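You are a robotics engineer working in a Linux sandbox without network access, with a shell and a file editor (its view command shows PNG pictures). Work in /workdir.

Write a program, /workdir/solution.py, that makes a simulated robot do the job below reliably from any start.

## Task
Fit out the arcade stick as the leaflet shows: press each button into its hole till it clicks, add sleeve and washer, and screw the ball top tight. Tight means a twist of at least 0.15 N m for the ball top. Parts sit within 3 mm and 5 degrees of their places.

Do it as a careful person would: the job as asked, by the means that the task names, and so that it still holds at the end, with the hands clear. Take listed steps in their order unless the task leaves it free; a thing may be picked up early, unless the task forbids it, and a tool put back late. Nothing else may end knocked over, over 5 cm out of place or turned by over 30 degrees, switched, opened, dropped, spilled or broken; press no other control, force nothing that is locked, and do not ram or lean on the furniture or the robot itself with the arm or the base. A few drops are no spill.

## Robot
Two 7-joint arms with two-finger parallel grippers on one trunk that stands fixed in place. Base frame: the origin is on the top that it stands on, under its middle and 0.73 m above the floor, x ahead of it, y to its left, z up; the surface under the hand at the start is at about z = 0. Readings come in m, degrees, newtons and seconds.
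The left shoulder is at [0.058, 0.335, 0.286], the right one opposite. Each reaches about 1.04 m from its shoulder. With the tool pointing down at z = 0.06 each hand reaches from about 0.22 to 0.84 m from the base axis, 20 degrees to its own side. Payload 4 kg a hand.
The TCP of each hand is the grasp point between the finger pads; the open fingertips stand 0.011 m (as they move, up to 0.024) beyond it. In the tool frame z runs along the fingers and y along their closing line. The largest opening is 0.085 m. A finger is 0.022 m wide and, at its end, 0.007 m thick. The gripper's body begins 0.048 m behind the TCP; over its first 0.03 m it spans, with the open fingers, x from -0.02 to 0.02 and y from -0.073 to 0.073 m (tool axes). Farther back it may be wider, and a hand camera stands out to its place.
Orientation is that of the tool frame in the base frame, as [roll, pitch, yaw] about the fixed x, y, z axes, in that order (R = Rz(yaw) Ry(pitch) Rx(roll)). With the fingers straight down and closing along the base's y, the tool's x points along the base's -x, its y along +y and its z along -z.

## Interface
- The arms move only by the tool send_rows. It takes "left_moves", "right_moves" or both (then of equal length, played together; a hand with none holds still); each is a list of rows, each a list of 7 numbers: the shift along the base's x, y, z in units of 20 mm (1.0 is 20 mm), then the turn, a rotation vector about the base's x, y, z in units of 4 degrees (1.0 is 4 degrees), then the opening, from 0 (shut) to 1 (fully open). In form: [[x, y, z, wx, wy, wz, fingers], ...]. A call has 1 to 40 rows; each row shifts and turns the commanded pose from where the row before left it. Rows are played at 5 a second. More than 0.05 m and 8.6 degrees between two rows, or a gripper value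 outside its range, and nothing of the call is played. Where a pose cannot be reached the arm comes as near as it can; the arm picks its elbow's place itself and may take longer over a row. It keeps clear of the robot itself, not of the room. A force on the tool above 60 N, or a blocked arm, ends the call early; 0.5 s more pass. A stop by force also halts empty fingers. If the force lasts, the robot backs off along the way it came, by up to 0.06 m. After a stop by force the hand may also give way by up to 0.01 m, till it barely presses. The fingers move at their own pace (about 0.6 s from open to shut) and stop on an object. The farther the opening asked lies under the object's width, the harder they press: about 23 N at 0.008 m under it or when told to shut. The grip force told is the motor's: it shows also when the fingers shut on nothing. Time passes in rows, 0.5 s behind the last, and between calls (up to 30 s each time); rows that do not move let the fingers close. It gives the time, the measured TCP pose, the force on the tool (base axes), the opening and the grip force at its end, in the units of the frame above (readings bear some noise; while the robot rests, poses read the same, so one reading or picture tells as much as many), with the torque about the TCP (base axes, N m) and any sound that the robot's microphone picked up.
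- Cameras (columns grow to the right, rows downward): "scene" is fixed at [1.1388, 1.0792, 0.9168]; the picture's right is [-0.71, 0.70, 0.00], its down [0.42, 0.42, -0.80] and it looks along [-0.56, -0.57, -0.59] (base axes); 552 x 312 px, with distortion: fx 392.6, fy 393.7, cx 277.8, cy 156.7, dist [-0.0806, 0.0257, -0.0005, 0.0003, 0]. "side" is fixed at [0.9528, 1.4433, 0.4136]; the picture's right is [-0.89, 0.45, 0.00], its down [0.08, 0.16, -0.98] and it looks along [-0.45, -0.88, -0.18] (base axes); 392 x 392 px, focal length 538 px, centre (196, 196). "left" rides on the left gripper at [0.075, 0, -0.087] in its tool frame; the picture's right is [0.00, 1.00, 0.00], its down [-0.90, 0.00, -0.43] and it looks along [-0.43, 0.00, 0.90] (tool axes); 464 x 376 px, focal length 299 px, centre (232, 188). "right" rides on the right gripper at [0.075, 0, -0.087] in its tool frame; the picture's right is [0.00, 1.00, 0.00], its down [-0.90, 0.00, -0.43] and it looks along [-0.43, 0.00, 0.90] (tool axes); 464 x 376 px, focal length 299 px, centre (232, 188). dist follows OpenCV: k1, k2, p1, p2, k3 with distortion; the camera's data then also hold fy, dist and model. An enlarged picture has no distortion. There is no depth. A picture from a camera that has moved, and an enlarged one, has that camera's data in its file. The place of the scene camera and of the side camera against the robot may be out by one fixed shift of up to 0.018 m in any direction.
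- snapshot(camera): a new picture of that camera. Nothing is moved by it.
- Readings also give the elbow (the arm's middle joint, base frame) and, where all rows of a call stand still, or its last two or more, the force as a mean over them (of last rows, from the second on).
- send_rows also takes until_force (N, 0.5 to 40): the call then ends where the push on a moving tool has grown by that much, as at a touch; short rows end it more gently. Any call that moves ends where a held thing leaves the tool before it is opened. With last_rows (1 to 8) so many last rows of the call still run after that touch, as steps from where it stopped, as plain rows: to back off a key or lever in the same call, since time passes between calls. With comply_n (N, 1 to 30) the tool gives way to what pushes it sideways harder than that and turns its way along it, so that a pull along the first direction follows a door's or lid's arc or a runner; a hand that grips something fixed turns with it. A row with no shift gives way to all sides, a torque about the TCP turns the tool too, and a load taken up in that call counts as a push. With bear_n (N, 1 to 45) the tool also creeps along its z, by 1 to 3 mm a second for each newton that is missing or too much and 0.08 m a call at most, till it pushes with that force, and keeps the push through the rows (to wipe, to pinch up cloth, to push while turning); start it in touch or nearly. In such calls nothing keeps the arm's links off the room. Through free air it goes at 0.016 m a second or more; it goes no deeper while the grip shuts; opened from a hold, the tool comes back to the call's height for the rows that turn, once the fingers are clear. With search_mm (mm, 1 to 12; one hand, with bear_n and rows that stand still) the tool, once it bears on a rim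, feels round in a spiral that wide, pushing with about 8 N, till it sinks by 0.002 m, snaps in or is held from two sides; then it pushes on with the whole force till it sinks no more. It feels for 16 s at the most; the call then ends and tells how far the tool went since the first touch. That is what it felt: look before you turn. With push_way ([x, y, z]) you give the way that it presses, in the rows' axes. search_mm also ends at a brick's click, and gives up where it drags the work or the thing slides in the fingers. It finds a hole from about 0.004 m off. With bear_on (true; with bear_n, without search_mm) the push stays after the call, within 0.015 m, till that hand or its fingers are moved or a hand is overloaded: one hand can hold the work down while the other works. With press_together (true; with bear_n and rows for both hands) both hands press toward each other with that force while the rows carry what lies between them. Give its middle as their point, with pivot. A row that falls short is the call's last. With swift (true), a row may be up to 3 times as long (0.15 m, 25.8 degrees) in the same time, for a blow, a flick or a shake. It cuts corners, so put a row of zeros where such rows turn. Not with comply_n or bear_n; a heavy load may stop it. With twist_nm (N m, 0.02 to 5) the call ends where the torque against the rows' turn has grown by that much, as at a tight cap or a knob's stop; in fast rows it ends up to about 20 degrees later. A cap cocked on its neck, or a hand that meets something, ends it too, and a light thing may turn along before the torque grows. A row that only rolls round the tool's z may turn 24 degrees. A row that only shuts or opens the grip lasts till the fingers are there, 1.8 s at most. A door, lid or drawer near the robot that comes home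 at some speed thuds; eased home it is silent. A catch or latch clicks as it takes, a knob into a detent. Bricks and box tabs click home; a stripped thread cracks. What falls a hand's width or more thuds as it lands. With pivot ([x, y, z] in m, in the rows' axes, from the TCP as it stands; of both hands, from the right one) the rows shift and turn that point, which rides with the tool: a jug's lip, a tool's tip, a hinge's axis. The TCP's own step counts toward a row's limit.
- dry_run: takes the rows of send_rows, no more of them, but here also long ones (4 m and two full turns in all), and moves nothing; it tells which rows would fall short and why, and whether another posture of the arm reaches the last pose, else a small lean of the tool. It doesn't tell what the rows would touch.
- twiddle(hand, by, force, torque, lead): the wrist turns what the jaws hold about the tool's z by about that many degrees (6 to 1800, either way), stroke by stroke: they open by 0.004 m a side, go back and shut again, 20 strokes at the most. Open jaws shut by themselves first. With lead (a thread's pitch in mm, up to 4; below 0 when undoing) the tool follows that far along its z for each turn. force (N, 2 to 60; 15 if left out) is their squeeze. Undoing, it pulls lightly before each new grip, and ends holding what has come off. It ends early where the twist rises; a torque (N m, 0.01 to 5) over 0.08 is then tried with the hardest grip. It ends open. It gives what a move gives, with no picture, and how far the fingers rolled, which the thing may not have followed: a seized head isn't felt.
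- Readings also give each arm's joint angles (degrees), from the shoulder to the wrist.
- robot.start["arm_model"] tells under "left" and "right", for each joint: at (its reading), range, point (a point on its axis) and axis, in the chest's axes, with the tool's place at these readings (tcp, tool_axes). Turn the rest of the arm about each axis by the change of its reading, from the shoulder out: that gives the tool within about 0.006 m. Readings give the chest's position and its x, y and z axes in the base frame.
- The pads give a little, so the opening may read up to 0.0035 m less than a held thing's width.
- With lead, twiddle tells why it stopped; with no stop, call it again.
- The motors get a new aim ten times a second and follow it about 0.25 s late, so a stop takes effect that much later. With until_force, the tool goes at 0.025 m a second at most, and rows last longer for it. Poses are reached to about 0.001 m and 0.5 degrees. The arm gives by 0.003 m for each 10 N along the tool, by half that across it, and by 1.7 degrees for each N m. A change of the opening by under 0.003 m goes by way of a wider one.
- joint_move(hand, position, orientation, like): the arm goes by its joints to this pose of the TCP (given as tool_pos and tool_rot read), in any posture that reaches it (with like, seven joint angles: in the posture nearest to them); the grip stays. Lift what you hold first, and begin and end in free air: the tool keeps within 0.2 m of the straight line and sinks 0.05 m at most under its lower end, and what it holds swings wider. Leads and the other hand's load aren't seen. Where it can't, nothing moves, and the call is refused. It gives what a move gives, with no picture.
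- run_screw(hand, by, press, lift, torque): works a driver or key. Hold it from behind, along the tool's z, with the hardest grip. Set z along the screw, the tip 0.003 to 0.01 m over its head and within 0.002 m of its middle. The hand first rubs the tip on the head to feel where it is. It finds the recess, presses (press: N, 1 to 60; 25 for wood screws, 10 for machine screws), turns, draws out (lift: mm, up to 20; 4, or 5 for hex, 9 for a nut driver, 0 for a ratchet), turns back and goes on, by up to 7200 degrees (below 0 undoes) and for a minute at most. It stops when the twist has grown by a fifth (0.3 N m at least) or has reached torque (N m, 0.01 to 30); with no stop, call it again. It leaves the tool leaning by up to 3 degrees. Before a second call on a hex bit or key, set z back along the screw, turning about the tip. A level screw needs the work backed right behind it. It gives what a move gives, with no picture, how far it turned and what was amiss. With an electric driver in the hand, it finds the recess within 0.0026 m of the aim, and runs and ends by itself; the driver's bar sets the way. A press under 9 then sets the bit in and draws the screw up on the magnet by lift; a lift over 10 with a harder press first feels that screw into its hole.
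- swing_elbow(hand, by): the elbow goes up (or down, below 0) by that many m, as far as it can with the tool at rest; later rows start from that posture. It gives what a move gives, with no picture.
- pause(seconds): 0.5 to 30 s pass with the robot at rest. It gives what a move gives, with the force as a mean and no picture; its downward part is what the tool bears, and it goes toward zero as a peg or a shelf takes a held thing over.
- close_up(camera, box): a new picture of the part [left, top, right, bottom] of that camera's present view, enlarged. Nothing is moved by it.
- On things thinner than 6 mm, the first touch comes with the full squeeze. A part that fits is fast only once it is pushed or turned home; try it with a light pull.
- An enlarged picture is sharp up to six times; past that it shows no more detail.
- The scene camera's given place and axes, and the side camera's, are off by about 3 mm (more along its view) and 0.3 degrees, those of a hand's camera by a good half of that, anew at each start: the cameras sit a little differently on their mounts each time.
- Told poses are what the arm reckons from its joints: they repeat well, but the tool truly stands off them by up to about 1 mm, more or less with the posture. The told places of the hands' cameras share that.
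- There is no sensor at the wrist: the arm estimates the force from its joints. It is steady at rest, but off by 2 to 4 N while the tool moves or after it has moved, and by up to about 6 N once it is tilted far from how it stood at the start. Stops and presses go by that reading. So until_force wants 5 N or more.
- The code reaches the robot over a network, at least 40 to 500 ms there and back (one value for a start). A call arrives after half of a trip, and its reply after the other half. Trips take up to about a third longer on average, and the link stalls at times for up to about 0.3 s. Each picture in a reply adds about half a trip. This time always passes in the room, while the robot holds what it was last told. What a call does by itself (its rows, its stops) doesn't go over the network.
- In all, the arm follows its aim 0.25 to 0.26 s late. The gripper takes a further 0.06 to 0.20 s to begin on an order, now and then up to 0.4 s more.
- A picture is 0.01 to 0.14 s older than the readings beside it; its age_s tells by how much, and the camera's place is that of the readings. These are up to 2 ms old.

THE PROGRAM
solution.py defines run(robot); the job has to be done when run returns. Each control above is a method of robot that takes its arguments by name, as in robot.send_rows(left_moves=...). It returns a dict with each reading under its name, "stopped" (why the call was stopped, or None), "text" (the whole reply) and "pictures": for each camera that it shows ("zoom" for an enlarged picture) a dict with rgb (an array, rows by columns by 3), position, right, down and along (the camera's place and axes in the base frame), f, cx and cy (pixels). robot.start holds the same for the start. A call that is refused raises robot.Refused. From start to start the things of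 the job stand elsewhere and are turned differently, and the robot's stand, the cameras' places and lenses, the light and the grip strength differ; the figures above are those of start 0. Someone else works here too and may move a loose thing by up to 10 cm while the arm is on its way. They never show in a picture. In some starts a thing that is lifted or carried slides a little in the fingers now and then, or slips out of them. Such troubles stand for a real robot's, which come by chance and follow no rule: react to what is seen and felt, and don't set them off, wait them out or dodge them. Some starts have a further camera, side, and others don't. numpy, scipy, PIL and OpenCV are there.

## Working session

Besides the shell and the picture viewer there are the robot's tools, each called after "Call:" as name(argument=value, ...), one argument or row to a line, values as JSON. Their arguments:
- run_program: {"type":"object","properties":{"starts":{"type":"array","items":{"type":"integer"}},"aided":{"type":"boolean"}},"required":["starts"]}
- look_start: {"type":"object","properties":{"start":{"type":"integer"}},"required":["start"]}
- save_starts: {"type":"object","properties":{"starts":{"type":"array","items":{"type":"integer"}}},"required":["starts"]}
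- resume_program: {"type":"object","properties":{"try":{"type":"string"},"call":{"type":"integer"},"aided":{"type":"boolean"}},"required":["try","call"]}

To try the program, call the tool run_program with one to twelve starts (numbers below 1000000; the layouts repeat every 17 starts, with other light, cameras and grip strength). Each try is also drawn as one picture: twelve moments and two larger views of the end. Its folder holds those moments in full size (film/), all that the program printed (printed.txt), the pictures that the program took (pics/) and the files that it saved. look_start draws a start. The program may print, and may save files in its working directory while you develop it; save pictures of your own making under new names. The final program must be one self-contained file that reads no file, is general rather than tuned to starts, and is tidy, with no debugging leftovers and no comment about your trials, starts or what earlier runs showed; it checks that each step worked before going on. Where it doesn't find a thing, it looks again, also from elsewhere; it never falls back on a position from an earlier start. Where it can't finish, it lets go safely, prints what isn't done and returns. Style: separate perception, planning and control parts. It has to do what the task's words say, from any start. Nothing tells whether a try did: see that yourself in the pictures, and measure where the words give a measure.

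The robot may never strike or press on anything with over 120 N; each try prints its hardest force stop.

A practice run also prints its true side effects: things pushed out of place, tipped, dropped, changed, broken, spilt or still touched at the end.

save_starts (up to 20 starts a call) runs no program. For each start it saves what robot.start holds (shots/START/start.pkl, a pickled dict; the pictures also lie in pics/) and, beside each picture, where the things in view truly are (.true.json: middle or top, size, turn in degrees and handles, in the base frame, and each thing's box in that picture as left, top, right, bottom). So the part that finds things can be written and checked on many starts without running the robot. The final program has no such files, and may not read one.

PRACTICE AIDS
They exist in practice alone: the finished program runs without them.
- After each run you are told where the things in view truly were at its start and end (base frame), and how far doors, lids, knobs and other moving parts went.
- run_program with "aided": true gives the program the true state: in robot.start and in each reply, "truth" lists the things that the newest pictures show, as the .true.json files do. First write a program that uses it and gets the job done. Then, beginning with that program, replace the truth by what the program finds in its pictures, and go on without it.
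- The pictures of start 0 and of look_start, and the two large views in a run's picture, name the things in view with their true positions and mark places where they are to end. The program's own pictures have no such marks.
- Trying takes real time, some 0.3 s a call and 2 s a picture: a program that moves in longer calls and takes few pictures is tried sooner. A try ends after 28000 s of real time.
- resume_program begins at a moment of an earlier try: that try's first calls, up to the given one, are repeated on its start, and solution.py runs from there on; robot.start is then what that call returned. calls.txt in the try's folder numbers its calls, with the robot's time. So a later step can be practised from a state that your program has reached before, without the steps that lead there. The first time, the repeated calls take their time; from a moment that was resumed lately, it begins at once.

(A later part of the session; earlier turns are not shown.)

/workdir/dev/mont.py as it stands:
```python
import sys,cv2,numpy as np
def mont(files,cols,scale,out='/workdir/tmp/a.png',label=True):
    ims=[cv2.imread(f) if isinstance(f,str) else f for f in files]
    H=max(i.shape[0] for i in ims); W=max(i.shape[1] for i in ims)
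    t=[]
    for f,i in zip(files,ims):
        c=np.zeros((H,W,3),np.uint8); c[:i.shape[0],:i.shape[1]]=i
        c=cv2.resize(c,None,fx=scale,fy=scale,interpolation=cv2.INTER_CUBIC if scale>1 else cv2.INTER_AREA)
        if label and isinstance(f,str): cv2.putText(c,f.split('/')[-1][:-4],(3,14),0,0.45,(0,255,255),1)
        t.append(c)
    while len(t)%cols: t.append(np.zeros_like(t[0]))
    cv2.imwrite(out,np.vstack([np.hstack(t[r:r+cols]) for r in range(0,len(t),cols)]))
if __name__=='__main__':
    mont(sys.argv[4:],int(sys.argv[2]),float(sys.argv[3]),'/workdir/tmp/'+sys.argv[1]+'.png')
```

```bash
cd /workdir && cat src/60_job.py
```

```text
TRIES_PER_STEP = 14
TIGHT = 0.28        # N m; well over the 0.15 that counts as tight
THREAD_PITCH = 1.0  # mm
LOOKING_GAP = 0.055  # the camera looks between the fingers


class Job:
    """Takes the leaflet's steps in their order, and checks each before it goes on."""

    def __init__(self, robot):
        self.world = World()
        self.rig = Rig(robot, self.world)
        self.lookout = Lookout(robot, self.rig)
        self.done = 0           # steps that are finished; a further fitted part is in place but not yet fast
        self.lost_at = None     # where a part was last seen that has gone missing since
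        self.setbacks = 0       # in this step
        self.misses = 0         # of the ball top on its stud
        self.tight = False      # whether the ball top has stood the twist

    @property
    def arm(self):
        return self.rig.working

    def noise(self, count):
        """Random costs, so that a try after a setback differs from the one before."""
        return self.rig.rng.random(count) * min(0.8 * self.setbacks, 3)

    # ---- Getting hold of a part

    def fitters(self, step):
        """Shoulders of the arms that can put in this step's part from a plain grip."""
        shape, found = SHAPES[step[0]], []
        for arm in (self.rig.working, self.rig.idle):
            obstacles = self.rig.obstacles(arm, other_posture=np.zeros(7))
            if any(plan_insertion(obstacles, arm.q, plain_grip(step[0], lean), step)
                   for lean in {0, min(shape.max_lean, 19), -min(shape.max_lean, 19)}):
                found.append(arm.chain.shoulder)
        return found or [self.arm.chain.shoulder]

    def plan_fetch(self, part, step):
        """Grasps from which the part can go straight in; failing that, such as let it be set down in a better way."""
        rig, work = self.rig, [part.centre, self.world.home(step).centre]

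        def direct(arm, obstacles):
            return plan_pick(obstacles, arm.q, part, part.shape.max_lean,
                             lambda held, q: plan_insertion(obstacles.without(part), q, held, step), self.noise)

        grasps = [] if part.shape is BALL and part.tilt > 1 else rig.choose(direct, work)
        if grasps:
            return grasps, True
        shoulders = self.fitters(step)
        for tilt in (0, part.shape.lying_tilt):
            def indirect(arm, obstacles):
                rest = obstacles.without(part)
                spots = free_spots(rest, part.centre, shoulders)
                return plan_pick(obstacles, arm.q, part, 90,
                                 lambda held, q: plan_put_down(rest, q, held, *spots, tilt), self.noise)

            grasps = rig.choose(indirect, work)
            if grasps:
                return grasps, False
        raise Setback("no arm can get hold of the part")

    def approach(self, part, step):
        """Brings the open fingers over a part, with a fresh look at it and at what lies around it."""
        looked_from = None
        for _ in range(5):
            grasps, direct = self.plan_fetch(part, step)
            arm = self.arm
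            if not arm.mount.any() and self.lookout.calibrate():
                continue
            grasp = grasps[self.rig.reach(arm, [g.reach for g in grasps])]
            if (looked_from and length(looked_from.p - arm.pose.p) < 0.025
                    and length(rotvec_of(looked_from.R.T @ arm.pose.R)) < 0.6):
                return part, grasp, direct
            if arm.gap < LOOKING_GAP - 0.002:
                arm.set_gap(LOOKING_GAP)
            seen = self.lookout.confirm(part)
            if seen is None:
                self.lost_at = part.middle
                raise Setback("the part is not where it was")
            if part.shape is BALL and length(seen.centre - part.centre) > 0.006:
                raise Setback("the ball top has moved")
            if looked_from is None:
                self.lookout.scan(near=seen.middle)
            part, looked_from = seen, arm.pose
        raise Setback("the hand found no steady way to the part")

    def pick(self, part, grasp):
        arm, world, width = self.arm, self.world, part.shape.width
        arm.set_gap(width + APPROACH_PLAY)
        hover, goal = arm.aim, arm.corrected(grasp.reach.pose)
        touched = arm.feel(goal.shifted(0.003 * UP), 7.0) or arm.feel(goal.shifted(-0.006 * grasp.low * UP), step=0.001)
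        if touched and (arm.aim.p - goal.p)[2] > (0.005 if grasp.low else 0.002):
            arm.move(hover)
            raise Setback("the fingers met something on their way down")
        if touched:
            arm.move(arm.aim.shifted((tip_reach(width) - tip_reach(arm.gap) + 0.0003) * UP))
        arm.set_gap(0)
        if not -0.0045 < arm.gap - width < 0.003:
            arm.set_gap(width + APPROACH_PLAY)
            arm.move(hover)
            raise Setback("the fingers did not close on the part")
        world.loose.remove(part)
        if part.tilt < 1 and part.shape is not WASHER and not world.over_case(part.centre):
            world.level.append(part.centre[:2])
        arm.held = grasp.held
        arm.move(hover, step=0.008)
        self.lookout.check_grip()

    def put_down(self, step):
        """Sets the held part on a free and level spot, upright if the grip allows it."""
        arm, rig = self.arm, self.rig
        obstacles = rig.obstacles(arm)
        spots = free_spots(obstacles, arm.load.centre, self.fitters(step))
        reaches = (plan_put_down(obstacles, arm.q, arm.held, *spots, 0)
                   or plan_put_down(obstacles, arm.q, arm.held, *spots, arm.held.shape.lying_tilt))
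        if not reaches:
            raise Setback("there is no place to set the part down")
        reach = reaches[rig.reach(arm, reaches)]
        target = arm.held.out_of_frame(reach.pose)
        self.lookout.check_grip()
        hover, goal = arm.aim, arm.corrected(pose_for(arm.held, target, reach.pose.R))
        if not arm.feel(goal.shifted(0.005 * UP), 7.0):
            arm.feel(goal.shifted(-0.011 * UP), 5.0, step=0.0012)
        self.let_go()
        arm.move(hover, step=0.008)

    def let_go(self):
        part = self.arm.load
        self.arm.release(part.shape.width + RELEASE_PLAY)
        self.lookout.add_part(part)

    # ---- Putting it in

    def height(self):
        """Of the held part's grip point over the panel."""
        return self.world.case.to_local(self.arm.load.centre)[2]

    def carry(self, step):
        """Takes the held part over its place; tells whether the grip allows it to be put in."""
        arm = self.arm
        for _ in range(4):
            reaches = self.rig.choose(lambda _, obstacles: plan_insertion(obstacles, arm.q, arm.held, step),
                                      [self.world.home(step).centre], switch=False)
            if not reaches:
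                return False
            self.rig.reach(arm, reaches)
            self.lookout.check_grip()
            if self.lookout.track_case() and angle_between(arm.load.axis, self.world.case.R[:, 2]) < 8:
                return True
        raise Setback("the part could not be brought over its place")

    def line_up(self, step):
        """Brings the held part, by sight, to just over its hole or the stud."""
        arm, height = self.arm, FITTINGS[self.arm.held.shape].entry + 0.005
        for _ in range(3):
            arm.move(arm.corrected(pose_for(arm.held, self.world.home(step, height), arm.pose.R)))
            self.lookout.check_grip()
            if not self.lookout.track_case():
                raise Setback("the case has moved")
            if length(arm.load.centre - self.world.home(step, height).centre) < 0.0015:
                break
        arm.move(arm.corrected(pose_for(arm.held, self.world.home(step, height - 0.002), arm.pose.R)))

    def insert(self, step):
        """Lowers the held part into its hole or onto the shaft; tells whether it went in."""
        arm, fitting, normal = self.arm, FITTINGS[self.arm.held.shape], self.world.case.R[:, 2]
        for _ in range(3):
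            self.line_up(step)
            goal = release_pose(self.rig.obstacles(arm), arm.q, arm.held, step, arm.pose.R)
            if goal is None:
                return False
            over, goal = arm.aim, arm.corrected(goal)
            arm.feel(goal, step=0.002)
            if self.height() > fitting.caught:
                arm.search(-normal, 3)
                if self.height() < fitting.caught and arm.held.shape is not BALL:
                    arm.feel(arm.aim.shifted(normal * min((goal.p - arm.aim.p) @ normal, -0.0002)), step=0.002)
            if self.height() < fitting.caught:
                return True
            arm.move(over, step=0.004)
        self.misses += arm.held.shape is BALL
        return False

    def leave_in_place(self, step):
        """Lets go of the part that has gone in; from now on it counts as part of the case."""
        arm, shape = self.arm, self.arm.held.shape
        if shape is BALL:
            off_axis = arm.pose.R[:, 0] * arm.held.centre[0]
            self.world.fitted.append(arm.load.in_frame(self.world.case))
            if length(off_axis) > 0.0008:
                arm.release(shape.width + RELEASE_PLAY)
                arm.move(arm.aim.shifted(off_axis))
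            self.twist()
        else:
            self.world.fitted.append(self.world.home(step).in_frame(self.world.case))
            arm.release(shape.width + RELEASE_PLAY)
        arm.move(arm.aim.shifted(0.045 * self.world.case.R[:, 2]), step=0.008)

    # ---- Making it fast

    def not_in_place(self, step, seen):
        """Takes the last fitted part back among the loose ones, as it was seen or as lost."""
        self.world.fitted.pop()
        if seen is None or self.lookout.add_part(seen) is None:
            self.lost_at = self.world.home(step).centre
        return Setback("the part is not in its place")

    def press(self, step):
        """Presses a button that rests in its hole till it clicks."""
        rig, world = self.rig, self.world
        reaches = rig.choose(lambda arm, obstacles: plan_press(obstacles, arm.q, world.home(step)), [world.case.p])
        if not reaches:
            raise Setback("no arm can press the button")
        arm, planned = self.arm, world.home(step)
        rig.rise(arm)
        arm.set_gap(0)
        reach = reaches[rig.reach(arm, reaches)]
        if not self.lookout.track_case():
            raise Setback("the case has moved")
        seen, home = self.lookout.check_place(step), world.home(step)
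        offset = seen and home.frame.to_local(seen.centre)
        if seen is None or length(offset[:2]) > 0.004 or offset[2] > 0.016 or angle_between(seen.axis, home.axis) > 16:
            raise self.not_in_place(step, seen)
        hover, top = arm.aim, arm.corrected(reach.pose.shifted(home.centre - planned.centre))
        arm.sounds.clear()
        for force in (9, 22, 36):
            arm.move(top.shifted((max(offset[2], 0) + 0.005) * home.axis))
            arm.feel(top.shifted(-0.016 * home.axis), force, step=0.0015)
            if any("snap" in sound for sound in arm.sounds):
                arm.move(hover, step=0.008)
                return
        arm.move(hover, step=0.008)
        seen = self.lookout.check_place(step)
        if seen is None or length(seen.centre - home.centre) > 0.0015 or angle_between(seen.axis, home.axis) > 4:
            raise Setback("the button did not click")

    def look_at_place(self, step):
        """The part of this step as it sits, from up to three sides; raises a setback unless it is near its place."""
        views, seen = [], None
        for _ in range(3):
            home = self.world.home(step)
            if self.lookout.look_at(home.centre, (0.22, 0.28, 0.34), 35, views):
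                views.append(self.arm.snapshot())
                self.lookout.track_case()
                seen, home = self.lookout.check_place(step) or seen, self.world.home(step)
                slack = 0.007 if home.shape is BALL else 0.0025
                if seen and length(seen.centre - home.centre) < slack and angle_between(seen.axis, home.axis) < 10:
                    return seen
        raise self.not_in_place(step, seen)

    def twist(self):
        """Screws the ball top down till a further try no longer turns it."""
        self.tight = False
        for _ in range(8):
            rolled = self.arm.twiddle(1800, TIGHT, THREAD_PITCH)
            if rolled is not None and rolled < 45:
                self.tight = True
                break
        self.arm.set_gap(BALL.width + APPROACH_PLAY + 0.004)

    def screw(self, step):
        """Checks the ball top; if it is on its stud but not tight, takes hold of it again and turns it on."""
        seen = self.look_at_place(step)
        if self.tight and length(seen.centre - self.world.home(step).centre) < 0.0025:
            return
        held, world = plain_grip("ball", 0), self.world
        reaches = self.rig.choose(
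            lambda arm, obstacles: plan_insertion(obstacles.without(seen), arm.q, held, step), [world.case.p])
        if reaches:
            arm = self.arm
            arm.set_gap(BALL.width + APPROACH_PLAY)
            self.rig.reach(arm, reaches)
            hover = arm.aim
            if self.lookout.track_case():
                target = world.home(step, world.case.to_local(seen.centre)[2])
                if not arm.feel(arm.corrected(pose_for(held, target, arm.pose.R)), 7.0):
                    self.twist()
                arm.move(Pose(hover.p, arm.aim.R), step=0.008)
        raise Setback("the ball top had to be turned again")

    # ---- The steps

    def next_part(self, step):
        kind, world = step[0], self.world
        if self.lost_at is not None or not any(p.kind == kind for p in world.loose):
            self.lookout.search([] if self.lost_at is None else [self.lost_at * [1, 1, 0] + 0.02 * UP], on_case=True)
            self.lost_at = None
        parts = [p for p in world.loose if p.kind == kind]
        if not parts:
            raise Setback("the part was not found")
        costs = [p.tilt / 90 + length(p.centre - world.case.p) for p in parts] + self.noise(len(parts))
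        part = parts[np.argmin(costs)]
        if part.shape is BALL:
            part = self.lookout.inspect_ball(part)
            if self.misses and part.tilt < 1:
                self.misses = 0
                world.loose[world.loose.index(part)] = part = Part(kind, part.centre, direction(0, 70))
        return part

    def attempt(self, step):
        """Takes a step on from however far it has got; tells whether it is finished."""
        if len(self.world.fitted) == self.done:
            direct = True
            if self.arm.held is None:
                part, grasp, direct = self.approach(self.next_part(step), step)
                self.pick(part, grasp)
            if not (direct and self.carry(step) and self.insert(step)):
                self.put_down(step)
                return False
            self.leave_in_place(step)
        shape = SHAPES[step[0]]
        if shape is BALL:
            self.screw(step)
        elif shape in (SLEEVE, WASHER):
            self.look_at_place(step)
        else:
            self.press(step)
        return True

    def take_step(self, step):
        self.setbacks = 0
        for _ in range(TRIES_PER_STEP):
            try:
                if self.attempt(step):
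                    return True
            except Setback as setback:
                print(f"Step {self.done + 1} ({step[0]}): {setback}; trying again.")
                self.setbacks += 1
                if isinstance(setback, Slipped):
                    self.lost_at, self.arm.held = self.arm.load.centre, None
        return False

    def prepare(self):
        """Finds the leaflet, the case and the parts."""
        world = self.world
        self.lookout.locate_leaflet()
        self.rig.park(self.rig.idle, [world.leaflet.to_world([u, v, 0]) for u, v in NEAR_AIMS])
        self.lookout.locate_case()
        self.lookout.calibrate()
        self.lookout.search()

    def withdraw(self):
        """Sets down what may still be held and takes the hands clear."""
        arm = self.arm
        try:
            if arm.held is not None:
                try:
                    self.put_down(STEPS[self.done])
                except Setback:
                    arm.feel(arm.aim.shifted((-0.005 - arm.load.lowest) * UP), 5.0)
                    self.let_go()
            self.rig.park(arm, [self.world.case.p if self.world.case else arm.pose.p])
        except Setback as setback:
            print(f"The hand stays where it is: {setback}.")

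    def run(self):
        try:
            self.prepare()
            while self.done < len(STEPS) and self.take_step(STEPS[self.done]):
                self.done += 1
        except Setback as setback:
            print(f"Cannot begin: {setback}.")
        self.withdraw()
        undone = [step[0] for step in STEPS[self.done:]]
        print("Not done: " + ", ".join(undone) if undone else "The arcade stick is fitted out.")


def run(robot):
    Job(robot).run()
```

```bash
cd /workdir && cat dev/kin.py dev/hooks.py dev/dbg.py dev/fake.py dev/data.py
```

```text
"""Kinematic run of the whole job with perfect perception."""
import sys,time,traceback; sys.path.insert(0,'/workdir/dev')
from fake import *
np.set_printoptions(precision=3,suppress=True,linewidth=200)
S=load_solution()
class Kin:
    class Refused(Exception): pass
    def __init__(s,n,seed):
        s.start=start_of(n); s.w=S.true_world(s.start['truth']); s.r=dict(s.start); s.held=None; s.n=0; s.log=[]; rng=np.random.default_rng(seed)
        for i,p in enumerate(s.w.loose):
            if p.tilt>5:
                a=S.direction(rng.uniform(0,360),p.tilt); s.w.loose[i]=S.Part(p.kind,p.middle-a*(p.shape.top+p.shape.bottom)/2,a)
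        if seed:
            for i,p in enumerate(s.w.loose):
                if rng.random()<0.3:
                    a=S.direction(rng.uniform(0,360),rng.choice([p.shape.lying_tilt,180 if p.kind!='washer' else 0],p=[.8,.2])); q=S.Part(p.kind,p.middle-a*(p.shape.top+p.shape.bottom)/2,a)
                    s.w.loose[i]=S.Part(p.kind,q.centre+[0,0,0.006-q.lowest],a)
        s.parts=list(s.w.loose); s.chains={h:S.Arm(s,h).chain for h in('left','right')}
    def pose(s,h): return S.Pose(np.array(s.r[h+'_tool_pos']),S.Rotation.from_euler('xyz',s.r[h+'_tool_rot'],degrees=True).as_matrix())
    def put(s,h,P,q):
        s.r=dict(s.r); s.r[h+'_tool_pos']=P.p; s.r[h+'_tool_rot']=S.Rotation.from_matrix(P.R).as_euler('xyz',degrees=True); s.r[h+'_joint angles']=np.degrees(q); s.r['text']=''; s.r['stopped']=None
    def joint_move(s,hand,position,orientation,like):
        s.n+=1; s.r['t']+=1+np.abs(np.array(like)-s.r[hand+'_joint angles']).max()/20
        s.put(hand,S.Pose(np.array(position),S.Rotation.from_euler('xyz',orientation,degrees=True).as_matrix()),np.radians(like)); return s.r
    def send_rows(s,until_force=None,**kw):
        h='left' if 'left_moves' in kw else 'right'; rows=np.array(kw[h+'_moves']); s.n+=1; s.r['t']+=0.5+0.2*len(rows); assert len(rows)<=40
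        for row in rows:
            assert S.length(row[:3])*0.02<0.05 and S.length(row[3:6])*4<8.6
            P=s.pose(h); P=S.Pose(P.p+row[:3]*0.02,S.turn(np.radians(row[3:6]*4))@P.R)
            q,ok=s.chains[h].track(np.radians(s.r[h+'_joint angles'])[None],P.p[None],P.R[None])
            if not ok[0] or s.chains[h].slack(q)[0]<0:
                s.r=dict(s.r,text='out of reach',stopped=None); s.log.append('OUT OF REACH'); return s.r
            s.put(h,P,q[0]); g=s.r[h+'_finger_gap']
            if until_force:
                hit=None; low=S.lowest_point(P.p[None],P.R[None],S.hand_spheres(g))[0]
                if s.held:
                    L=s.held.out_of_frame(P)
                    if L.lowest<0.0061 or (L.kind=='ball' and s.w.over_case(L.centre) and L.centre[2]<0.1055): hit=''
                elif low<s.floor(P)+0.0001: hit=''
                elif g<0.002 and low<0.0665: hit='\nheard: snap'
                if hit is not None: s.r.update(stopped='touch',text="row's line"+hit); return s.r
        want=rows[-1,6]*S.FULL_GAP; P=s.pose(h)
        if s.held and want>0.005:
            L=s.held.out_of_frame(P); s.held=None; s.parts.append(L); s.log.append('in' if s.w.over_case(L.centre) else 'down%d'%L.tilt)
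        if not s.held and want<0.001:
            for p in s.parts:
                l=P.to_local(p.centre)
                if abs(l[0])<0.011 and abs(l[1])<0.005 and 0<l[2]<0.026 and not s.w.over_case(p.centre):
                    s.held=p.in_frame(P); s.parts.remove(p); s.log.append('%s:%s%d/%d'%(h[0],p.kind,p.tilt,S.angle_between(s.held.axis,-S.UP))); break
        s.r[h+'_finger_gap']=s.held.shape.width if s.held and want<0.005 else want
        return s.r
    def floor(s,P): return s.w.floor_under(min(s.parts,key=lambda p:S.length(p.centre-P.p))) if s.parts and not s.w.over_case(P.p) else 0
    def twiddle(s,hand,**k):
        s.held=None; s.r=dict(s.r,text='fingers rolled: 10 rose to the torque'); s.r[hand+'_finger_gap']=0.045; return s.r
    def pic(s,c):
        P=s.pose(c); A=S.CAMERA_AXES@P.R.T
        return dict(s.start['pictures'][c],position=P.to_world(S.CAMERA_PLACE),right=A[0],down=A[1],along=A[2])
    def snapshot(s,camera): return dict(text='',pictures={camera:s.pic(camera)})
    def close_up(s,camera,box): return dict(text='',pictures={'zoom':s.pic(camera)})
def go(n,seed):
    K=Kin(n,seed); w=K.w
    S.find_leaflet=lambda v:w.leaflet
    S.find_case=lambda v,m:w.case if v.sees(w.case.p[None])[0] else None
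    S.fit_case=lambda v,c,m,*a:(w.case,m+1e-9*(len(v)>1),0.9 if all(v and x.inside(x.project(c.to_world(S.RINGS*[1,1,0]))).any() for x in v) else 0)
    def spots(v,h):
        o={}
        for p in K.parts:
            if v.sees(p.middle[None],0.005)[0] and not w.over_case(p.centre): o.setdefault(p.kind,[]).append(p.middle)
        return o
    S.spot_parts=spots
    def ident(v,k,near,floor,hint=None):
        c=[p for p in K.parts if p.kind==k and S.length(p.middle-near)<0.02]
        if c and not v.sees(c[0].middle[None])[0]: K.log.append('HIDDEN'); return None
        return S.Part(k,c[0].centre,c[0].axis if k!='ball' else S.UP,0.9) if c else None
    S.identify_part=ident
    S.match_held=lambda v,h:K.held
    S.match_part=lambda v,g,r:g[0]
    def hole(v,b):
        a=[p for p in K.parts if p.kind=='ball'][0].axis
        return a if S.angle_between(-a,v.eye-b.centre)<70 else None
    S.find_hole=hole
    def table(v):
        g=np.array([w.leaflet.to_world([u,x,0]) for u in np.arange(-0.26,0.27,0.02) for x in np.arange(-0.31,-0.05,0.02)])
        return list(w.cloth)*2,[x[:2] for x in g if not w.over_case(x,0.03) and min(S.length((x-p.centre)[:2]) for p in w.loose)>0.045]
    S.map_table=table
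    t=time.time()
    try: S.Job(K).run()
    except Exception: traceback.print_exc()
    print('L',n,'sim %.0f calls %d cpu %.0f'%(K.r['t'],K.n,time.time()-t),' '.join(x for x in K.log if x!='in'),flush=True)
for a in sys.argv[1:]:
    n,_,seed=a.partition(':'); go(int(n),int(seed or 0))
# ---------------------------------------------------------------- dev hooks
import pickle, time as _time
np.set_printoptions(precision=4, suppress=True, linewidth=200)
NAMES = {'small start button':'start','shaft sleeve':'sleeve','dust washer':'washer','ball top':'ball'}
def true_parts(truth):
    out=[]
    for t in truth:
        k = NAMES.get(t['name'], t['name'].split()[0] if 'push button' in t['name'] else None)
        if k: out.append((k,np.array(t['centre']),t['yaw'],t['tilt']))
    return out
def true_world(truth):
    w=World()
    for t in truth:
        if t['name']=='arcade stick case': w.case=Pose(np.r_[t['centre'][:2],PANEL_HEIGHT],turn([0,0,np.radians(t['yaw'])]))
        if t['name']=='project mat':
            R=turn([0,0,np.radians(t['yaw'])]); w.leaflet=Pose(np.r_[t['centre'][:2],0]+R@[0,0.176,0],R)
        if 't-shirt' in t['name']: w.cloth=np.array(t['corners'])[:,:2]
    if w.leaflet is None:
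        t=[t for t in truth if t['name']=='dust washer'][0]; R=turn([0,0,np.radians(t['yaw'])])
        w.leaflet=Pose(np.r_[t['centre'][:2],0]+R@[-0.118,0.176-0.08,0],R)
    for k,c,yaw,tilt in true_parts(truth):
        s=SHAPES[k]; a=direction(yaw,tilt); w.loose.append(Part(k,c-a*(s.top+s.bottom)/2,a))
    return w
class Spy:
    def __init__(s,robot):
        s.r=robot; s.start=robot.start; s.Refused=robot.Refused; s.log=[]; s.n=0; s.last=robot.start; s.npic=0; s.t0=_time.time()
        s.f=open('calls.log','w'); s.truth=robot.start.get('truth')
    def __getattr__(s,name):
        def call(**kw):
            s.n+=1; t=_time.time()
            try: r=getattr(s.r,name)(**kw)
            except s.Refused as e:
                print(s.n,name,'REFUSED',e,{k:(np.round(v,3).tolist() if k!='hand' and 'moves' not in k and k!='camera' else '') for k,v in kw.items()},file=s.f,flush=True); raise
            if 'left_tool_pos' in r: s.last=r
            if r.get('truth'): s.truth=r['truth']
            h=kw.get('hand') or ('left' if 'left_moves' in kw else 'right' if 'right_moves' in kw else kw.get('camera'))
            txt=' / '.join(l for l in r['text'].split('\n') if not l.startswith(('t:','left_','right_','chest','left joints','right joints'))).replace('the force on the tool changed by as much as was asked; the commanded pose now lies on the row\'s line, as far along as the tool got','TOUCH')
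            if 'left_tool_pos' in r and h in('left','right'):
                print(s.n,name,h[0],'t',r['t'],r[h+'_tool_pos'],r[h+'_tool_rot'],'F',r[h+'_ft_force'],'gap',r[h+'_finger_gap'],'q',[round(x) for x in r[h+'_joint angles']],{k:v for k,v in kw.items() if k in('until_force','search_mm','by')} or '',txt,file=s.f,flush=True)
            else: print(s.n,name,h,txt[:200] if name=='dry_run' else '',file=s.f,flush=True)
            for c,p in r.get('pictures',{}).items():
                cv2.imwrite(f'p{s.n:03d}.png',np.asarray(p['rgb'])[:,:,::-1])
                s.log.append(dict(n=s.n,cam=h,zoom=c=='zoom',pic={k:v for k,v in p.items() if k!='rgb'},reading={k:v for k,v in s.last.items() if k not in('pictures','truth','text','arm_model')},truth=s.truth,note=dict(NOTE)))
            return r
        return call
    def dump(s):
        pickle.dump(dict(start={k:v for k,v in s.start.items()},pics=s.log),open('log.pkl','wb'))
NOTE={}
# ---------------------------------------------------------------- dev tracing
import builtins as _b
def _say(*a): _b.print('   #',*a,file=SPY.f,flush=True)
def _fmt(p): return p and f"{p.kind} {(p.centre*1000).round(1)} ax {p.axis.round(3)} tilt {p.tilt:.1f} sc {p.score:.2f}"
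def _overlay(view,parts):
    im=np.ascontiguousarray(np.clip(255*(view.rgb[:,:,::-1]/max(np.percentile(view.rgb,99),120))**0.8,0,255).astype(np.uint8))
    for p in parts:
        if p is None: continue
        for u,v in view.project(outline(p,view,0.0012)[0]): cv2.circle(im,(int(u*16),int(v*16)),12,(0,255,255) if p.kind!='yellow' else (255,0,0),-1,cv2.LINE_AA,4)
    cv2.imwrite(f'o{SPY.n:03d}.jpg',im)
def _truth(p):
    if p is None or not SPY.truth: return ''
    t=[t for t in true_parts(SPY.truth) if t[0]==p.kind]
    if not t: return ''
    t=min(t,key=lambda t:length(t[1]-p.middle)); return f"| err {((p.middle-t[1])*1000).round(1)} true tilt {t[3]}"
def _wrap(name,after):
    f=globals()[name]
    def g(*a,**k):
        t=_time.process_time(); r=f(*a,**k); after(r,a,_time.process_time()-t); return r
    globals()[name]=g
_wrap('identify_part',lambda r,a,t:(_say('identify',a[1],(a[2]*1000).round(),'->',_fmt(r),_truth(r)),_overlay(a[0],[r])))
_wrap('match_held',lambda r,a,t:(_say('held',_fmt(a[1]),'->',_fmt(r),_truth(r and r.out_of_frame(a[0].tool))),_overlay(a[0],[r and r.out_of_frame(a[0].tool)])))
_wrap('find_hole',lambda r,a,t:(_say('hole',r),_overlay(a[0],[a[1]])))
_wrap('fit_case',lambda r,a,t:_say('case',(r[0].p*1000).round(1),np.degrees(rotvec_of(r[0].R)).round(2),'moved',((r[0].p-a[1].p)*1000).round(1),'share %.2f'%r[2],*(('mount',(r[1][:3]*1000).round(2),np.degrees(r[1][3:]).round(2)) if len(a[0])>1 else ())))
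_wrap('plan_pick',lambda r,a,t:_say('plan_pick',_fmt(a[2]),'lean<=',a[3],'->',r and ('cost %.1f clear %.1f'%(r[0].reach.cost,r[0].reach.clearance*1000),'lean',round(angle_between(r[0].held.axis,-UP)),'low',r[0].low),'cpu %.1f'%t))
_wrap('plan_route',lambda r,a,t:(r is None or t>1) and _say('route',r and len(r),'cpu %.1f'%t))
def _method(cls,name,after=None):
    f=getattr(cls,name)
    def g(self,*a,**k):
        _say('>>',name,*[x if isinstance(x,tuple) else '' for x in a]); r=f(self,*a,**k)
        if after: after(self,r,a)
        return r
    setattr(cls,name,g)
for _n in('approach','pick','put_down','carry','leave_in_place','press','look_at_place','twist','screw','attempt','withdraw'): _method(Job,_n)
_method(Job,'insert',lambda s,r,a:_say('inserted',r,'height %.1f'%(1000*s.height())))
for _n in('search','calibrate','locate_case','inspect_ball'): _method(Lookout,_n)
_mp=match_part
def _cp(self,step,f=Lookout.check_place):
    global match_part
    def m(view,g,reach):
        r=_mp(view,g,reach); _overlay(view,[r]); return r
    match_part=m
    try: r=f(self,step)
    finally: match_part=_mp
    _say('place',_fmt(r),'offset',r and (self.world.home(step).frame.to_local(r.centre)*1000).round(1),_truth(r)); return r
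Lookout.check_place=_cp
def print(*a,**k):
    _b.print(*a,**k)
    if 'file' not in k: _say('PRINT',*a)
_run=run
def run(robot):
    global SPY
    SPY=Spy(robot)
    try: _run(SPY)
    finally:
        SPY.dump(); _b.print('calls',SPY.n,'t',SPY.last['t'],'cpu',round(_time.process_time()))
"""Kinematic stand-in for quick planner checks."""
import pickle,sys,numpy as np,time
def load_solution(path='/workdir/solution.py'):
    import types; m=types.ModuleType('sol'); sys.modules['sol']=m; exec(compile(open(path).read(),path,'exec'),m.__dict__); return m
def start_of(s):
    import json
    d=pickle.load(open(f'/workdir/shots/{s}/start.pkl','rb')); th={}
    import glob
    T=json.load(open(f'/workdir/shots/{s}/pics/000_scene.true.json'))['things']
    for f in glob.glob(f'/workdir/shots/{s}/pics/*.true.json'):
        for t in json.load(open(f))['things']:
            if t['name'] not in [x['name'] for x in T]: T.append(t)
    d['truth']=T; return d
class Fake:
    class Refused(Exception): pass
    def __init__(s,S,start):
        s.S=S; s.start=start_of(start); s.r=dict(s.start); s.r['text']=''; s.r['pictures']={}
    def joint_move(s,hand,position,orientation,like):
        s.r=dict(s.r); s.r['t']+=1+np.abs(np.array(like)-s.r[hand+'_joint angles']).max()/20
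        s.r[hand+'_tool_pos']=position; s.r[hand+'_tool_rot']=orientation; s.r[hand+'_joint angles']=like; return s.r
    def pic(s,c):
        if c not in('left','right'): return s.start['pictures'][c]
        S=s.S; R=S.Rotation.from_euler('xyz',s.r[c+'_tool_rot'],degrees=True).as_matrix(); A=S.CAMERA_AXES@R.T
        return dict(s.start['pictures'][c],position=s.r[c+'_tool_pos']+R@S.CAMERA_PLACE,right=A[0],down=A[1],along=A[2])
    def snapshot(s,camera): return dict(text='',pictures={camera:s.pic(camera)})
    def close_up(s,camera,box): return dict(text='',pictures={'zoom':s.pic(camera)})
import pickle,glob,cv2,numpy as np,sys
sys.path.insert(0,'/workdir/dev')
from mont import mont
np.set_printoptions(precision=4,suppress=True,linewidth=200)
def load_run(d):
    L=pickle.load(open(f'{d}/log.pkl','rb'))
    for p in L['pics']:
        p['file']=f"{d}/p{p['n']:03d}.png"; p['pic']['rgb']=cv2.imread(p['file'])[:,:,::-1].copy()
    return L
def view_of(S,p,mount=np.zeros(6)):
    h=p['cam']
    if h not in('left','right'): return S.View(p['pic'])
    r=p['reading']; R=S.Rotation.from_euler('xyz',r[h+'_tool_rot'],degrees=True).as_matrix()
    return S.View(p['pic'],mount,S.Pose(np.array(r[h+'_tool_pos']),R),r[h+'_finger_gap'])
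def draw(S,view,parts,scale=1,text=None):
    im=np.ascontiguousarray(np.clip(255*(view.rgb[:,:,::-1]/max(np.percentile(view.rgb,99),120))**0.8,0,255).astype(np.uint8))
    im=cv2.resize(im,None,fx=scale,fy=scale,interpolation=cv2.INTER_CUBIC if scale>1 else cv2.INTER_AREA)
    for p in parts:
        if p is None: continue
        for u,v in (view.project(S.outline(p,view,0.0012)[0])+0.5)*scale-0.5: cv2.circle(im,(int(u*16),int(v*16)),12,(0,255,255) if p.kind!='yellow' else (255,0,0),-1,cv2.LINE_AA,4)
    if text: cv2.putText(im,text,(3,14),0,0.45,(255,255,255),1)
    return im
```

```bash
cd /workdir && cat src/20_view.py src/22_edges.py src/24_parts.py
```

```text
# ======================================================================================
# Perception
# ======================================================================================

class View:
    """A picture with its camera. For a hand's camera, tool and gap tell where the fingers are."""

    def __init__(self, picture, mount=np.zeros(6), tool=None, gap=None):
        self.picture, self.tool, self.gap = picture, tool, gap
        self.rgb = np.asarray(picture["rgb"], np.float32)
        self.focal = np.array([picture["f"], picture.get("fy", picture["f"])])
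        self.centre = np.array([picture["cx"], picture["cy"]]) - 0.5
        self.distortion = picture.get("dist")
        self.size = np.array(self.rgb.shape[1::-1])
        self.hidden_below = -np.inf     # for a look at a part that is sunk into the panel
        self.remount(mount)

    def remount(self, mount):
        """Corrects the told place of the camera by a shift and a turn in its own axes."""
        told = np.array([self.picture[k] for k in ("right", "down", "along")])
        self.eye = self.picture["position"] + mount[:3] @ told
        self.axes = turn(mount[3:]) @ told

    def depth(self, points):
        return (points - self.eye) @ self.axes[2]

    def project(self, points):
        x = (np.asarray(points) - self.eye) @ self.axes.T
        flat = x[..., :2] / np.maximum(x[..., 2:], 1e-3)
        if self.distortion is not None:
            r2 = np.minimum(np.sum(flat ** 2, -1, keepdims=True), 1.5)
            flat = flat * (1 + self.distortion[0] * r2 + self.distortion[1] * r2 ** 2)
        return self.centre + self.focal * flat

    def rays(self, pixels):
        flat = (np.asarray(pixels) - self.centre) / self.focal
        return self.axes[2] + flat @ self.axes[:2]

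    def on_plane(self, pixels, point, normal=UP):
        rays = self.rays(pixels)
        return self.eye + rays * (((point - self.eye) @ normal) / (rays @ normal))[..., None]

    def inside(self, pixels, border=1.0):
        return ((pixels >= border) & (pixels <= self.size - 1 - border)).all(-1)

    def behind_fingers(self, points, pad=0.0):
        if self.tool is None:
            return np.zeros(np.shape(points)[:-1], bool)
        eye = self.tool.to_local(self.eye)
        way = self.tool.to_local(points) - eye + 1e-9
        hidden = np.zeros(way.shape[:-1], bool)
        for low, high in finger_boxes(self.gap):
            a, b = (low - pad - eye) / way, (high + pad - eye) / way
            hidden |= np.minimum(a, b).max(-1) < np.minimum(np.maximum(a, b).min(-1), 1)
        return hidden

    def sees(self, points, pad=0.0):
        return ((self.depth(points) > 0.03) & self.inside(self.project(points))
                & (points[..., 2] > self.hidden_below) & ~self.behind_fingers(points, pad))

    def pixel_width(self, point):
        return self.depth(point) / self.focal[0]

    @cached_property
    def pixels(self):
        return np.stack(np.meshgrid(np.arange(self.size[0]), np.arange(self.size[1])), -1)

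    @cached_property
    def open_pixels(self):
        """1 where the fingers leave the view free, else 0."""
        hidden = self.behind_fingers(self.eye + 0.3 * self.rays(self.pixels[2::4, 2::4]), 0.003)
        return cv2.resize((~hidden).astype(np.float32), tuple(self.size), interpolation=cv2.INTER_NEAREST)

    def read(self, image, points):
        """Values of an image of this view where the points show; 0 where they don't."""
        pixels = self.project(points)
        return sample(image * self.open_pixels, pixels) * (self.inside(pixels) & (self.depth(points) > 0.05))

    @cached_property
    def slopes(self):
        return colour_slopes(self.rgb, 1.0)

    @cached_property
    def grain(self):
        """The slope that noise and texture reach."""
        return 0.004 + 1.5 * np.median(length(np.concatenate(self.slopes, 2)))


def sample(image, pixels):
    """Values of an image at pixel places given as an array of shape (..., 2)."""
    flat = np.asarray(pixels, np.float32).reshape(-1, 2)
    count = len(flat)
    flat = np.resize(flat, (count // 1024 + 1, 1024, 2)) if count else np.zeros((1, 1024, 2), np.float32)
    values = cv2.remap(image, flat[..., 0], flat[..., 1], cv2.INTER_LINEAR, borderMode=cv2.BORDER_REPLICATE)
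    return values.reshape((-1,) + image.shape[2:])[:count].reshape(np.shape(pixels)[:-1] + image.shape[2:])


def circle(centre, axis, radius, spacing):
    """Points on a circle, and its tangents there."""
    angles = np.linspace(0, 2 * np.pi, max(12, int(2 * np.pi * radius / spacing)), endpoint=False)
    out = np.column_stack([np.cos(angles), np.sin(angles)]) @ frame_about(axis)[:, :2].T
    return centre + radius * out, np.cross(axis, out)


def behind_part(points, eye, part, shrink=0.0001):
    """Which points the part hides from the eye."""
    if part.shape is BALL:
        return segment_distance(part.centre, points, eye) < BALL.radius - shrink
    start, way = part.frame.to_local(points), (eye - points) @ part.frame.R + 1e-9
    nearest = -np.sum(start[:, :2] * way[:, :2], 1) / np.sum(way[:, :2] ** 2, 1)
    hidden = np.zeros(len(points), bool)
    for a, b in part.shape.walls:
        ends = np.sort((np.array([a[1] + 2e-5, b[1] - 2e-5]) - start[:, 2:]) / way[:, 2:])
        t = np.clip(nearest, np.maximum(ends[:, 0], 0), ends[:, 1])
        hidden |= (t >= 0) & (t < 1) & (length(start[:, :2] + t[:, None] * way[:, :2]) < min(a[0], b[0]) - shrink)
    return hidden


def outline(part, view, spacing):
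    """Points and tangents of the edges of a part that the view can see."""
    to_eye = view.eye - part.centre
    if part.shape is BALL:
        share = BALL.radius / length(to_eye)
        pieces = [circle(part.centre + to_eye * share ** 2, unit(to_eye), BALL.radius * np.sqrt(1 - share ** 2), spacing)]
    else:
        pieces = [circle(part.centre + h * part.axis, part.axis, r, spacing) for r, h in part.shape.rims]
        across = to_eye - part.axis * (to_eye @ part.axis)
        for (r, low), (other_r, high) in part.shape.walls:
            if r == other_r and high - low > 0.002 and length(across) > 3 * r:
                foreshortened = (high - low) * length(across) / length(to_eye)
                heights = np.linspace(low, high, int(foreshortened / spacing) + 2)[1:-1, None]
                share = r / length(across)
                for side in (-1, 1):
                    out = share * unit(across) + side * np.sqrt(1 - share ** 2) * np.cross(part.axis, unit(across))
                    pieces.append((part.centre + r * out + heights * part.axis, np.tile(part.axis, (len(heights), 1))))
    points, tangents = (np.concatenate(x) for x in zip(*pieces))
    seen = ~behind_part(points, view.eye, part) & view.sees(points, 0.001)
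    return points[seen], tangents[seen]


def colour_slopes(rgb, blur):
    """Slopes along x and y of the three colours, on a scale on which shade makes little difference."""
    image = cv2.GaussianBlur(np.log(rgb + 14), (0, 0), blur)
    grey = image.mean(2, keepdims=True)
    image = grey + 2 * (image - grey)
    return [cv2.Sobel(image, -1, *order, scale=1 / 8) for order in ((1, 0), (0, 1))]


def across_edges(view, points, tangents, offsets):
    """For each point on a curve: the direction across the curve, and the pixels at these offsets along it."""
    normals = unit(np.cross(points - view.eye, tangents))
    return normals, view.project(points[:, None] + offsets[:, None] * normals[:, None])


def shown_length(view, points, tangents):
    return length(np.cross(unit(points - view.eye), tangents))


def nearest_peaks(strength, offsets, floor):
    """For each row of strengths: the offset of the peak that best fits, and how far to trust it."""
    left, middle, right = strength[:, :-2], strength[:, 1:-1], strength[:, 2:]
    trust = np.where((middle > left) & (middle >= right), middle ** 2 / (middle ** 2 + floor ** 2), 0)
    merit = trust * np.abs(middle) ** 0.25 * np.exp(-1.5 * (offsets[1:-1] / offsets[-1]) ** 2)
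    best = np.arange(len(strength)), merit.argmax(1)
    left, middle, right = left[best], middle[best], right[best]
    fraction = np.clip(0.5 * (right - left) / np.maximum(2 * middle - left - right, 1e-9), -0.5, 0.5)
    return offsets[1:-1][best[1]] + fraction * (offsets[1] - offsets[0]), trust[best] * (middle > 0)


def robust_step(jacobian, misses, trust, scale, prior, drift):
    """A least-squares step that heeds large misses little and keeps the sum of steps near zero."""
    step = np.zeros(len(prior))
    for _ in range(4):
        weights = trust / (1 + ((misses - jacobian @ step) / scale) ** 2) / (3 * scale) ** 2
        normal = (jacobian.T * weights) @ jacobian + np.diag(prior ** -2.0)
        step = np.linalg.solve(normal, jacobian.T @ (weights * misses) - drift / prior ** 2)
    return step


def edge_misses(view, points, tangents, width):
    """How far the nearest colour edge lies from each point of a curve."""
    offsets = np.linspace(-width, width, 25)
    normals, pixels = across_edges(view, points, tangents, offsets)
    way = unit(pixels[:, -1] - pixels[:, 0])[:, None, None]
    gx, gy = (sample(slope, pixels) for slope in view.slopes)
    across, along = (np.sum(g ** 2, -1) for g in (gx * way[..., 0] + gy * way[..., 1],
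                                                   gy * way[..., 0] - gx * way[..., 1]))
    misses, trust = nearest_peaks(np.sqrt(np.maximum(across - 3 * along, 0)), offsets, view.grain)
    return normals, misses, trust


def refine_part(views, part, widths=(1.6, 1.2, 0.8, 0.6, 0.4), slack=0.006, tilt_slack=0.15):
    """Moves a part till its edges lie on those in the pictures. Widths are search ranges in mm."""
    drift, prior = np.zeros(6), np.repeat([slack, tilt_slack], 3)
    for width in np.array(widths) / 1000:
        rows = []
        for view in views:
            points, tangents = outline(part, view, 0.001)
            if len(points) > 20:
                normals, misses, trust = edge_misses(view, points, tangents, width)
                rows.append(np.column_stack([normals, np.cross(points - part.centre, normals), misses, trust,
                                             shown_length(view, points, tangents)]))
        if not rows:
            return Part(part.kind, part.centre, part.axis)
        rows = np.concatenate(rows)
        step = robust_step(rows[:, :6], rows[:, 6], rows[:, 7] * rows[:, 8], width / 3, prior, drift)
        drift += step
        part = Part(part.kind, part.centre + step[:3], turn(step[3:]) @ part.axis)
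    hits = rows[:, 7] * np.exp(-((rows[:, 6] - rows[:, :6] @ step) / 0.00025) ** 2)
    part.score, part.evidence = np.average(hits, weights=rows[:, 8]), (hits - 0.3) @ rows[:, 8] / len(views)
    return part


# Hues from and to, in degrees, and the least saturation.
HUES = dict(red=(-14, 12, 0.5), ball=(-14, 12, 0.5), start=(13, 27, 0.68), yellow=(35, 66, 0.55),
            green=(100, 170, 0.25), blue=(195, 255, 0.25))
CLOTH_HUE = (24, 35, 0.63)


def hsv(rgb):
    return cv2.split(cv2.cvtColor(np.asarray(rgb, np.float32) + 3, cv2.COLOR_RGB2HSV))


def ramp(value, zero, one):
    return np.clip((value - zero) / (one - zero), 0, 1)


def hue_map(rgb, low, high, least):
    hue, saturation, _ = hsv(rgb)
    return ((hue - low) % 360 < high - low) * ramp(saturation, least - 0.06, least + 0.06)


def colour_maps(view, pixel):
    """For each kind, how well each pixel has its colour and stands out, from 0 to 1; pixel is a pixel's width."""
    rgb = cv2.GaussianBlur(view.rgb, (0, 0), 0.7)
    small = cv2.resize(rgb, None, fx=pixel / 0.003, fy=pixel / 0.003, interpolation=cv2.INTER_AREA)
    usual = cv2.medianBlur(np.pad(small.astype(np.uint8), ((13, 13), (13, 13), (0, 0)), "reflect"), 27)
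    usual = cv2.resize(usual[13:-13, 13:-13], tuple(view.size)).astype(np.float32)
    unusual = ramp(np.abs(np.log((rgb + 10) / (usual + 10))).max(2), 0.1, 0.3)
    maps = {kind: hue_map(rgb, *hues) * unusual for kind, hues in HUES.items()}
    (_, saturation, value), (_, usual_saturation, usual_value) = hsv(rgb), hsv(usual)
    pale = np.maximum(ramp(saturation / (usual_saturation + 0.01), 0.85, 0.6) * ramp(value / usual_value, 0.55, 0.9),
                      ramp(rgb.min(2) / usual_value, 1.3, 1.8))
    dark = ramp(value / usual_value, 0.7, 0.3) * ramp(saturation - usual_saturation, 0.35, 0.0)
    return dict(maps, white=pale, sleeve=dark, washer=dark)


def spot_parts(view, height):
    """For each kind, the places at about this height where the picture has a blob of its colour, the best first."""
    pixel = view.pixel_width(view.on_plane(view.centre, height * UP))
    if not 0 < pixel < 0.004:
        return {}
    ring = circle(np.zeros(3), UP, 0.03, 0.015)[0][:, :2] / pixel
    spots = {}
    for kind, colour in colour_maps(view, pixel).items():
        size = 0.5 * SHAPES[kind].radius / pixel
        blobs = cv2.GaussianBlur(colour * view.open_pixels, (0, 0), size)
        peaks = np.argwhere((blobs == ndimage.maximum_filter(blobs, int(3 * size))) & (blobs > 0.2))[:, ::-1]
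        around = np.sort(sample(cv2.GaussianBlur(colour, (0, 0), size), peaks[:, None] + ring), 1)[:, -5:].mean(1)
        strength = sample(blobs, peaks) - around
        order = [k for k in np.argsort(-strength) if strength[k] > 0.17 and view.inside(peaks[k], 0.012 / pixel)]
        spots[kind] = [p for p in view.on_plane(peaks[order], height * UP) if 0.1 < view.depth(p) < 0.7]
    return spots


def resting_guesses(view, kind, near, floor):
    """The ways in which a part may rest on the floor: upright, leaning on an edge, lying or on its head."""
    shape, axes = SHAPES[kind], [UP]
    if shape is not BALL:
        axes += [direction(azimuth, 17) for azimuth in range(0, 360, 30)]
    if shape not in (BALL, WASHER):
        axes += [direction(azimuth, shape.lying_tilt) for azimuth in range(0, 360, 8)] + [-UP]
    guesses = []
    for axis in axes:
        part = Part(kind, np.zeros(3), axis)
        middle = view.on_plane(view.project(near), (floor + part.middle[2] - part.lowest) * UP)
        guesses.append(Part(kind, middle - part.middle, axis))
    return guesses


def search_part(view, guesses, reach, colour):
    """Slides each guess across the picture by up to reach; gives those that fit best, the best first."""
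    pixel = view.pixel_width(guesses[0].middle)
    shrink = min(1.0, pixel / 0.0005)
    rgb, colour = (cv2.resize(x, None, fx=shrink, fy=shrink, interpolation=cv2.INTER_AREA) for x in (view.rgb, colour))
    gx, gy = colour_slopes(rgb, 0.7)
    slope = gx + 1j * gy
    edges = ndimage.gaussian_filter(np.sum(slope ** 2, 2) / (np.sum(np.abs(slope) ** 2, 2) + 0.04 ** 2), 1.0)
    half = int(reach * shrink / pixel)

    def patches(image, pixels):
        u, v = np.clip((pixels + 0.5) * shrink, 0, np.array(image.shape[::-1]) - 1).astype(int).T
        return np.lib.stride_tricks.sliding_window_view(np.pad(image, half), (2 * half + 1,) * 2)[v, u]

    found = []
    for guess in guesses:
        points, tangents = outline(guess, view, 0.002)
        if len(points) < 12:
            continue
        pixels = across_edges(view, points, tangents, np.array([0, 0.001]))[1]
        weights = shown_length(view, points, tangents)
        wanted = weights * (unit(pixels[:, 1] - pixels[:, 0]) @ [1, -1j]) ** 2
        match = np.tensordot(wanted, patches(edges, pixels[:, 0]), 1).real / np.sqrt(weights.sum())
        match += 2 * patches(colour, view.project(0.85 * points[::5] + 0.15 * guess.middle)).mean(0)
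        row, column = np.unravel_index(match.argmax(), match.shape)
        there = view.project(guess.centre) + (np.array([column, row]) - half) / shrink
        found.append((match.max(), Part(guess.kind, view.on_plane(there, guess.centre, view.axes[2]), guess.axis)))
    return [part for _, part in sorted(found, key=lambda pair: -pair[0])]


def colour_share(view, part, colour):
    """How much of a part's face in the picture has its colour."""
    points = outline(part, view, 0.002)[0]
    if len(points) < 12:
        return 0.0
    face = np.zeros(colour.shape, np.uint8)
    cv2.fillConvexPoly(face, cv2.convexHull(view.project(points).astype(np.int32)), 1)
    return np.average(colour, weights=face * view.open_pixels + 1e-9)


def match_part(view, guesses, reach):
    """The part near one of the guesses whose edges the picture bears out best, or None."""
    if not view.inside(view.project(guesses[0].middle), -50) or not 0.04 < view.depth(guesses[0].middle) < 0.8:
        return None
    kind = guesses[0].kind
    ranked = search_part(view, guesses, reach, colour_maps(view, view.pixel_width(guesses[0].middle))[kind])
    tries = [p for p in ranked if p.tilt < 45][:3] + [p for p in ranked if p.tilt >= 45][:4]
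    tries += [p for p in ranked if p.tilt < 1 and p not in tries]
    parts = [refine_part([view], p) for p in tries]
    return max([p for p in parts if p.score > (0.42 if kind in HUES else 0.5)], key=lambda p: p.evidence, default=None)


def has_own_colour(view, part):
    maps = colour_maps(view, view.pixel_width(part.middle))
    if part.kind in HUES:
        return colour_share(view, part, maps[part.kind]) > 0.25
    vivid = np.max([maps[kind] for kind in ("red", "green", "blue", "yellow")], 0)
    return colour_share(view, part, maps[part.kind]) > 0.25 and colour_share(view, part, vivid) < 0.3


def identify_part(view, kind, near, floor, hint=None):
    """The part that a close-up shows at a blob of the kind's colour, or None. hint is a pose to try as well."""
    kinds = next((pair for pair in (("red", "ball"), ("sleeve", "washer")) if kind in pair), (kind,))
    parts = [match_part(view, resting_guesses(view, k, near, floor), 0.016) for k in kinds]
    parts += [match_part(view, [hint], 0.008)] if hint else []
    return max([p for p in parts if p and has_own_colour(view, p)], key=lambda p: p.evidence, default=None)


def match_held(view, held):
    """Where the part sits in the fingers, in the tool frame, or None. It may have slid or swung between the pads."""
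    guesses = [Part(held.kind, held.centre, turn([0, np.radians(swing), 0]) @ held.axis).out_of_frame(view.tool)
               for swing in ((0,) if held.shape is BALL else (0, 7, -7, 15, -15, 25, -25, 36, -36))]
    part = match_part(view, guesses, 0.008)
    return part and part.in_frame(view.tool)


def find_hole(view, ball):
    """The ball's axis, if its dark threaded hole shows in the picture, else None."""
    to_eye = unit(view.eye - ball.centre)
    tilts, azimuths = np.meshgrid(np.arange(1, 73, 1.5), np.arange(0, 360, 2))
    ways = direction(azimuths.ravel(), tilts.ravel()).T @ frame_about(to_eye).T
    across = unit(np.cross(ways, to_eye))
    red = cv2.GaussianBlur(view.rgb[..., 0], (0, 0), 1.0) + 8

    def redness(degrees):
        angles = np.linspace(0, 2 * np.pi, 10, endpoint=False)[:, None, None]
        out = np.cos(angles) * across + np.sin(angles) * np.cross(ways, across)
        points = ball.centre + BALL.radius * (0.94 * ways + np.sin(np.radians(degrees)) * out)
        return np.sort(sample(red, view.project(points)), 0)

    darkness = np.log(redness(14)[1] / np.maximum(redness(6)[-2], redness(2)[-1]))
    darkness *= view.sees(ball.centre + BALL.radius * ways, 0.004)
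    if darkness.max() < 0.45:
        return None
    close = (darkness > 0.8 * darkness.max()) & (angle_between(ways, ways[darkness.argmax()]) < 10)
    return -unit(ways[close].mean(0))
```

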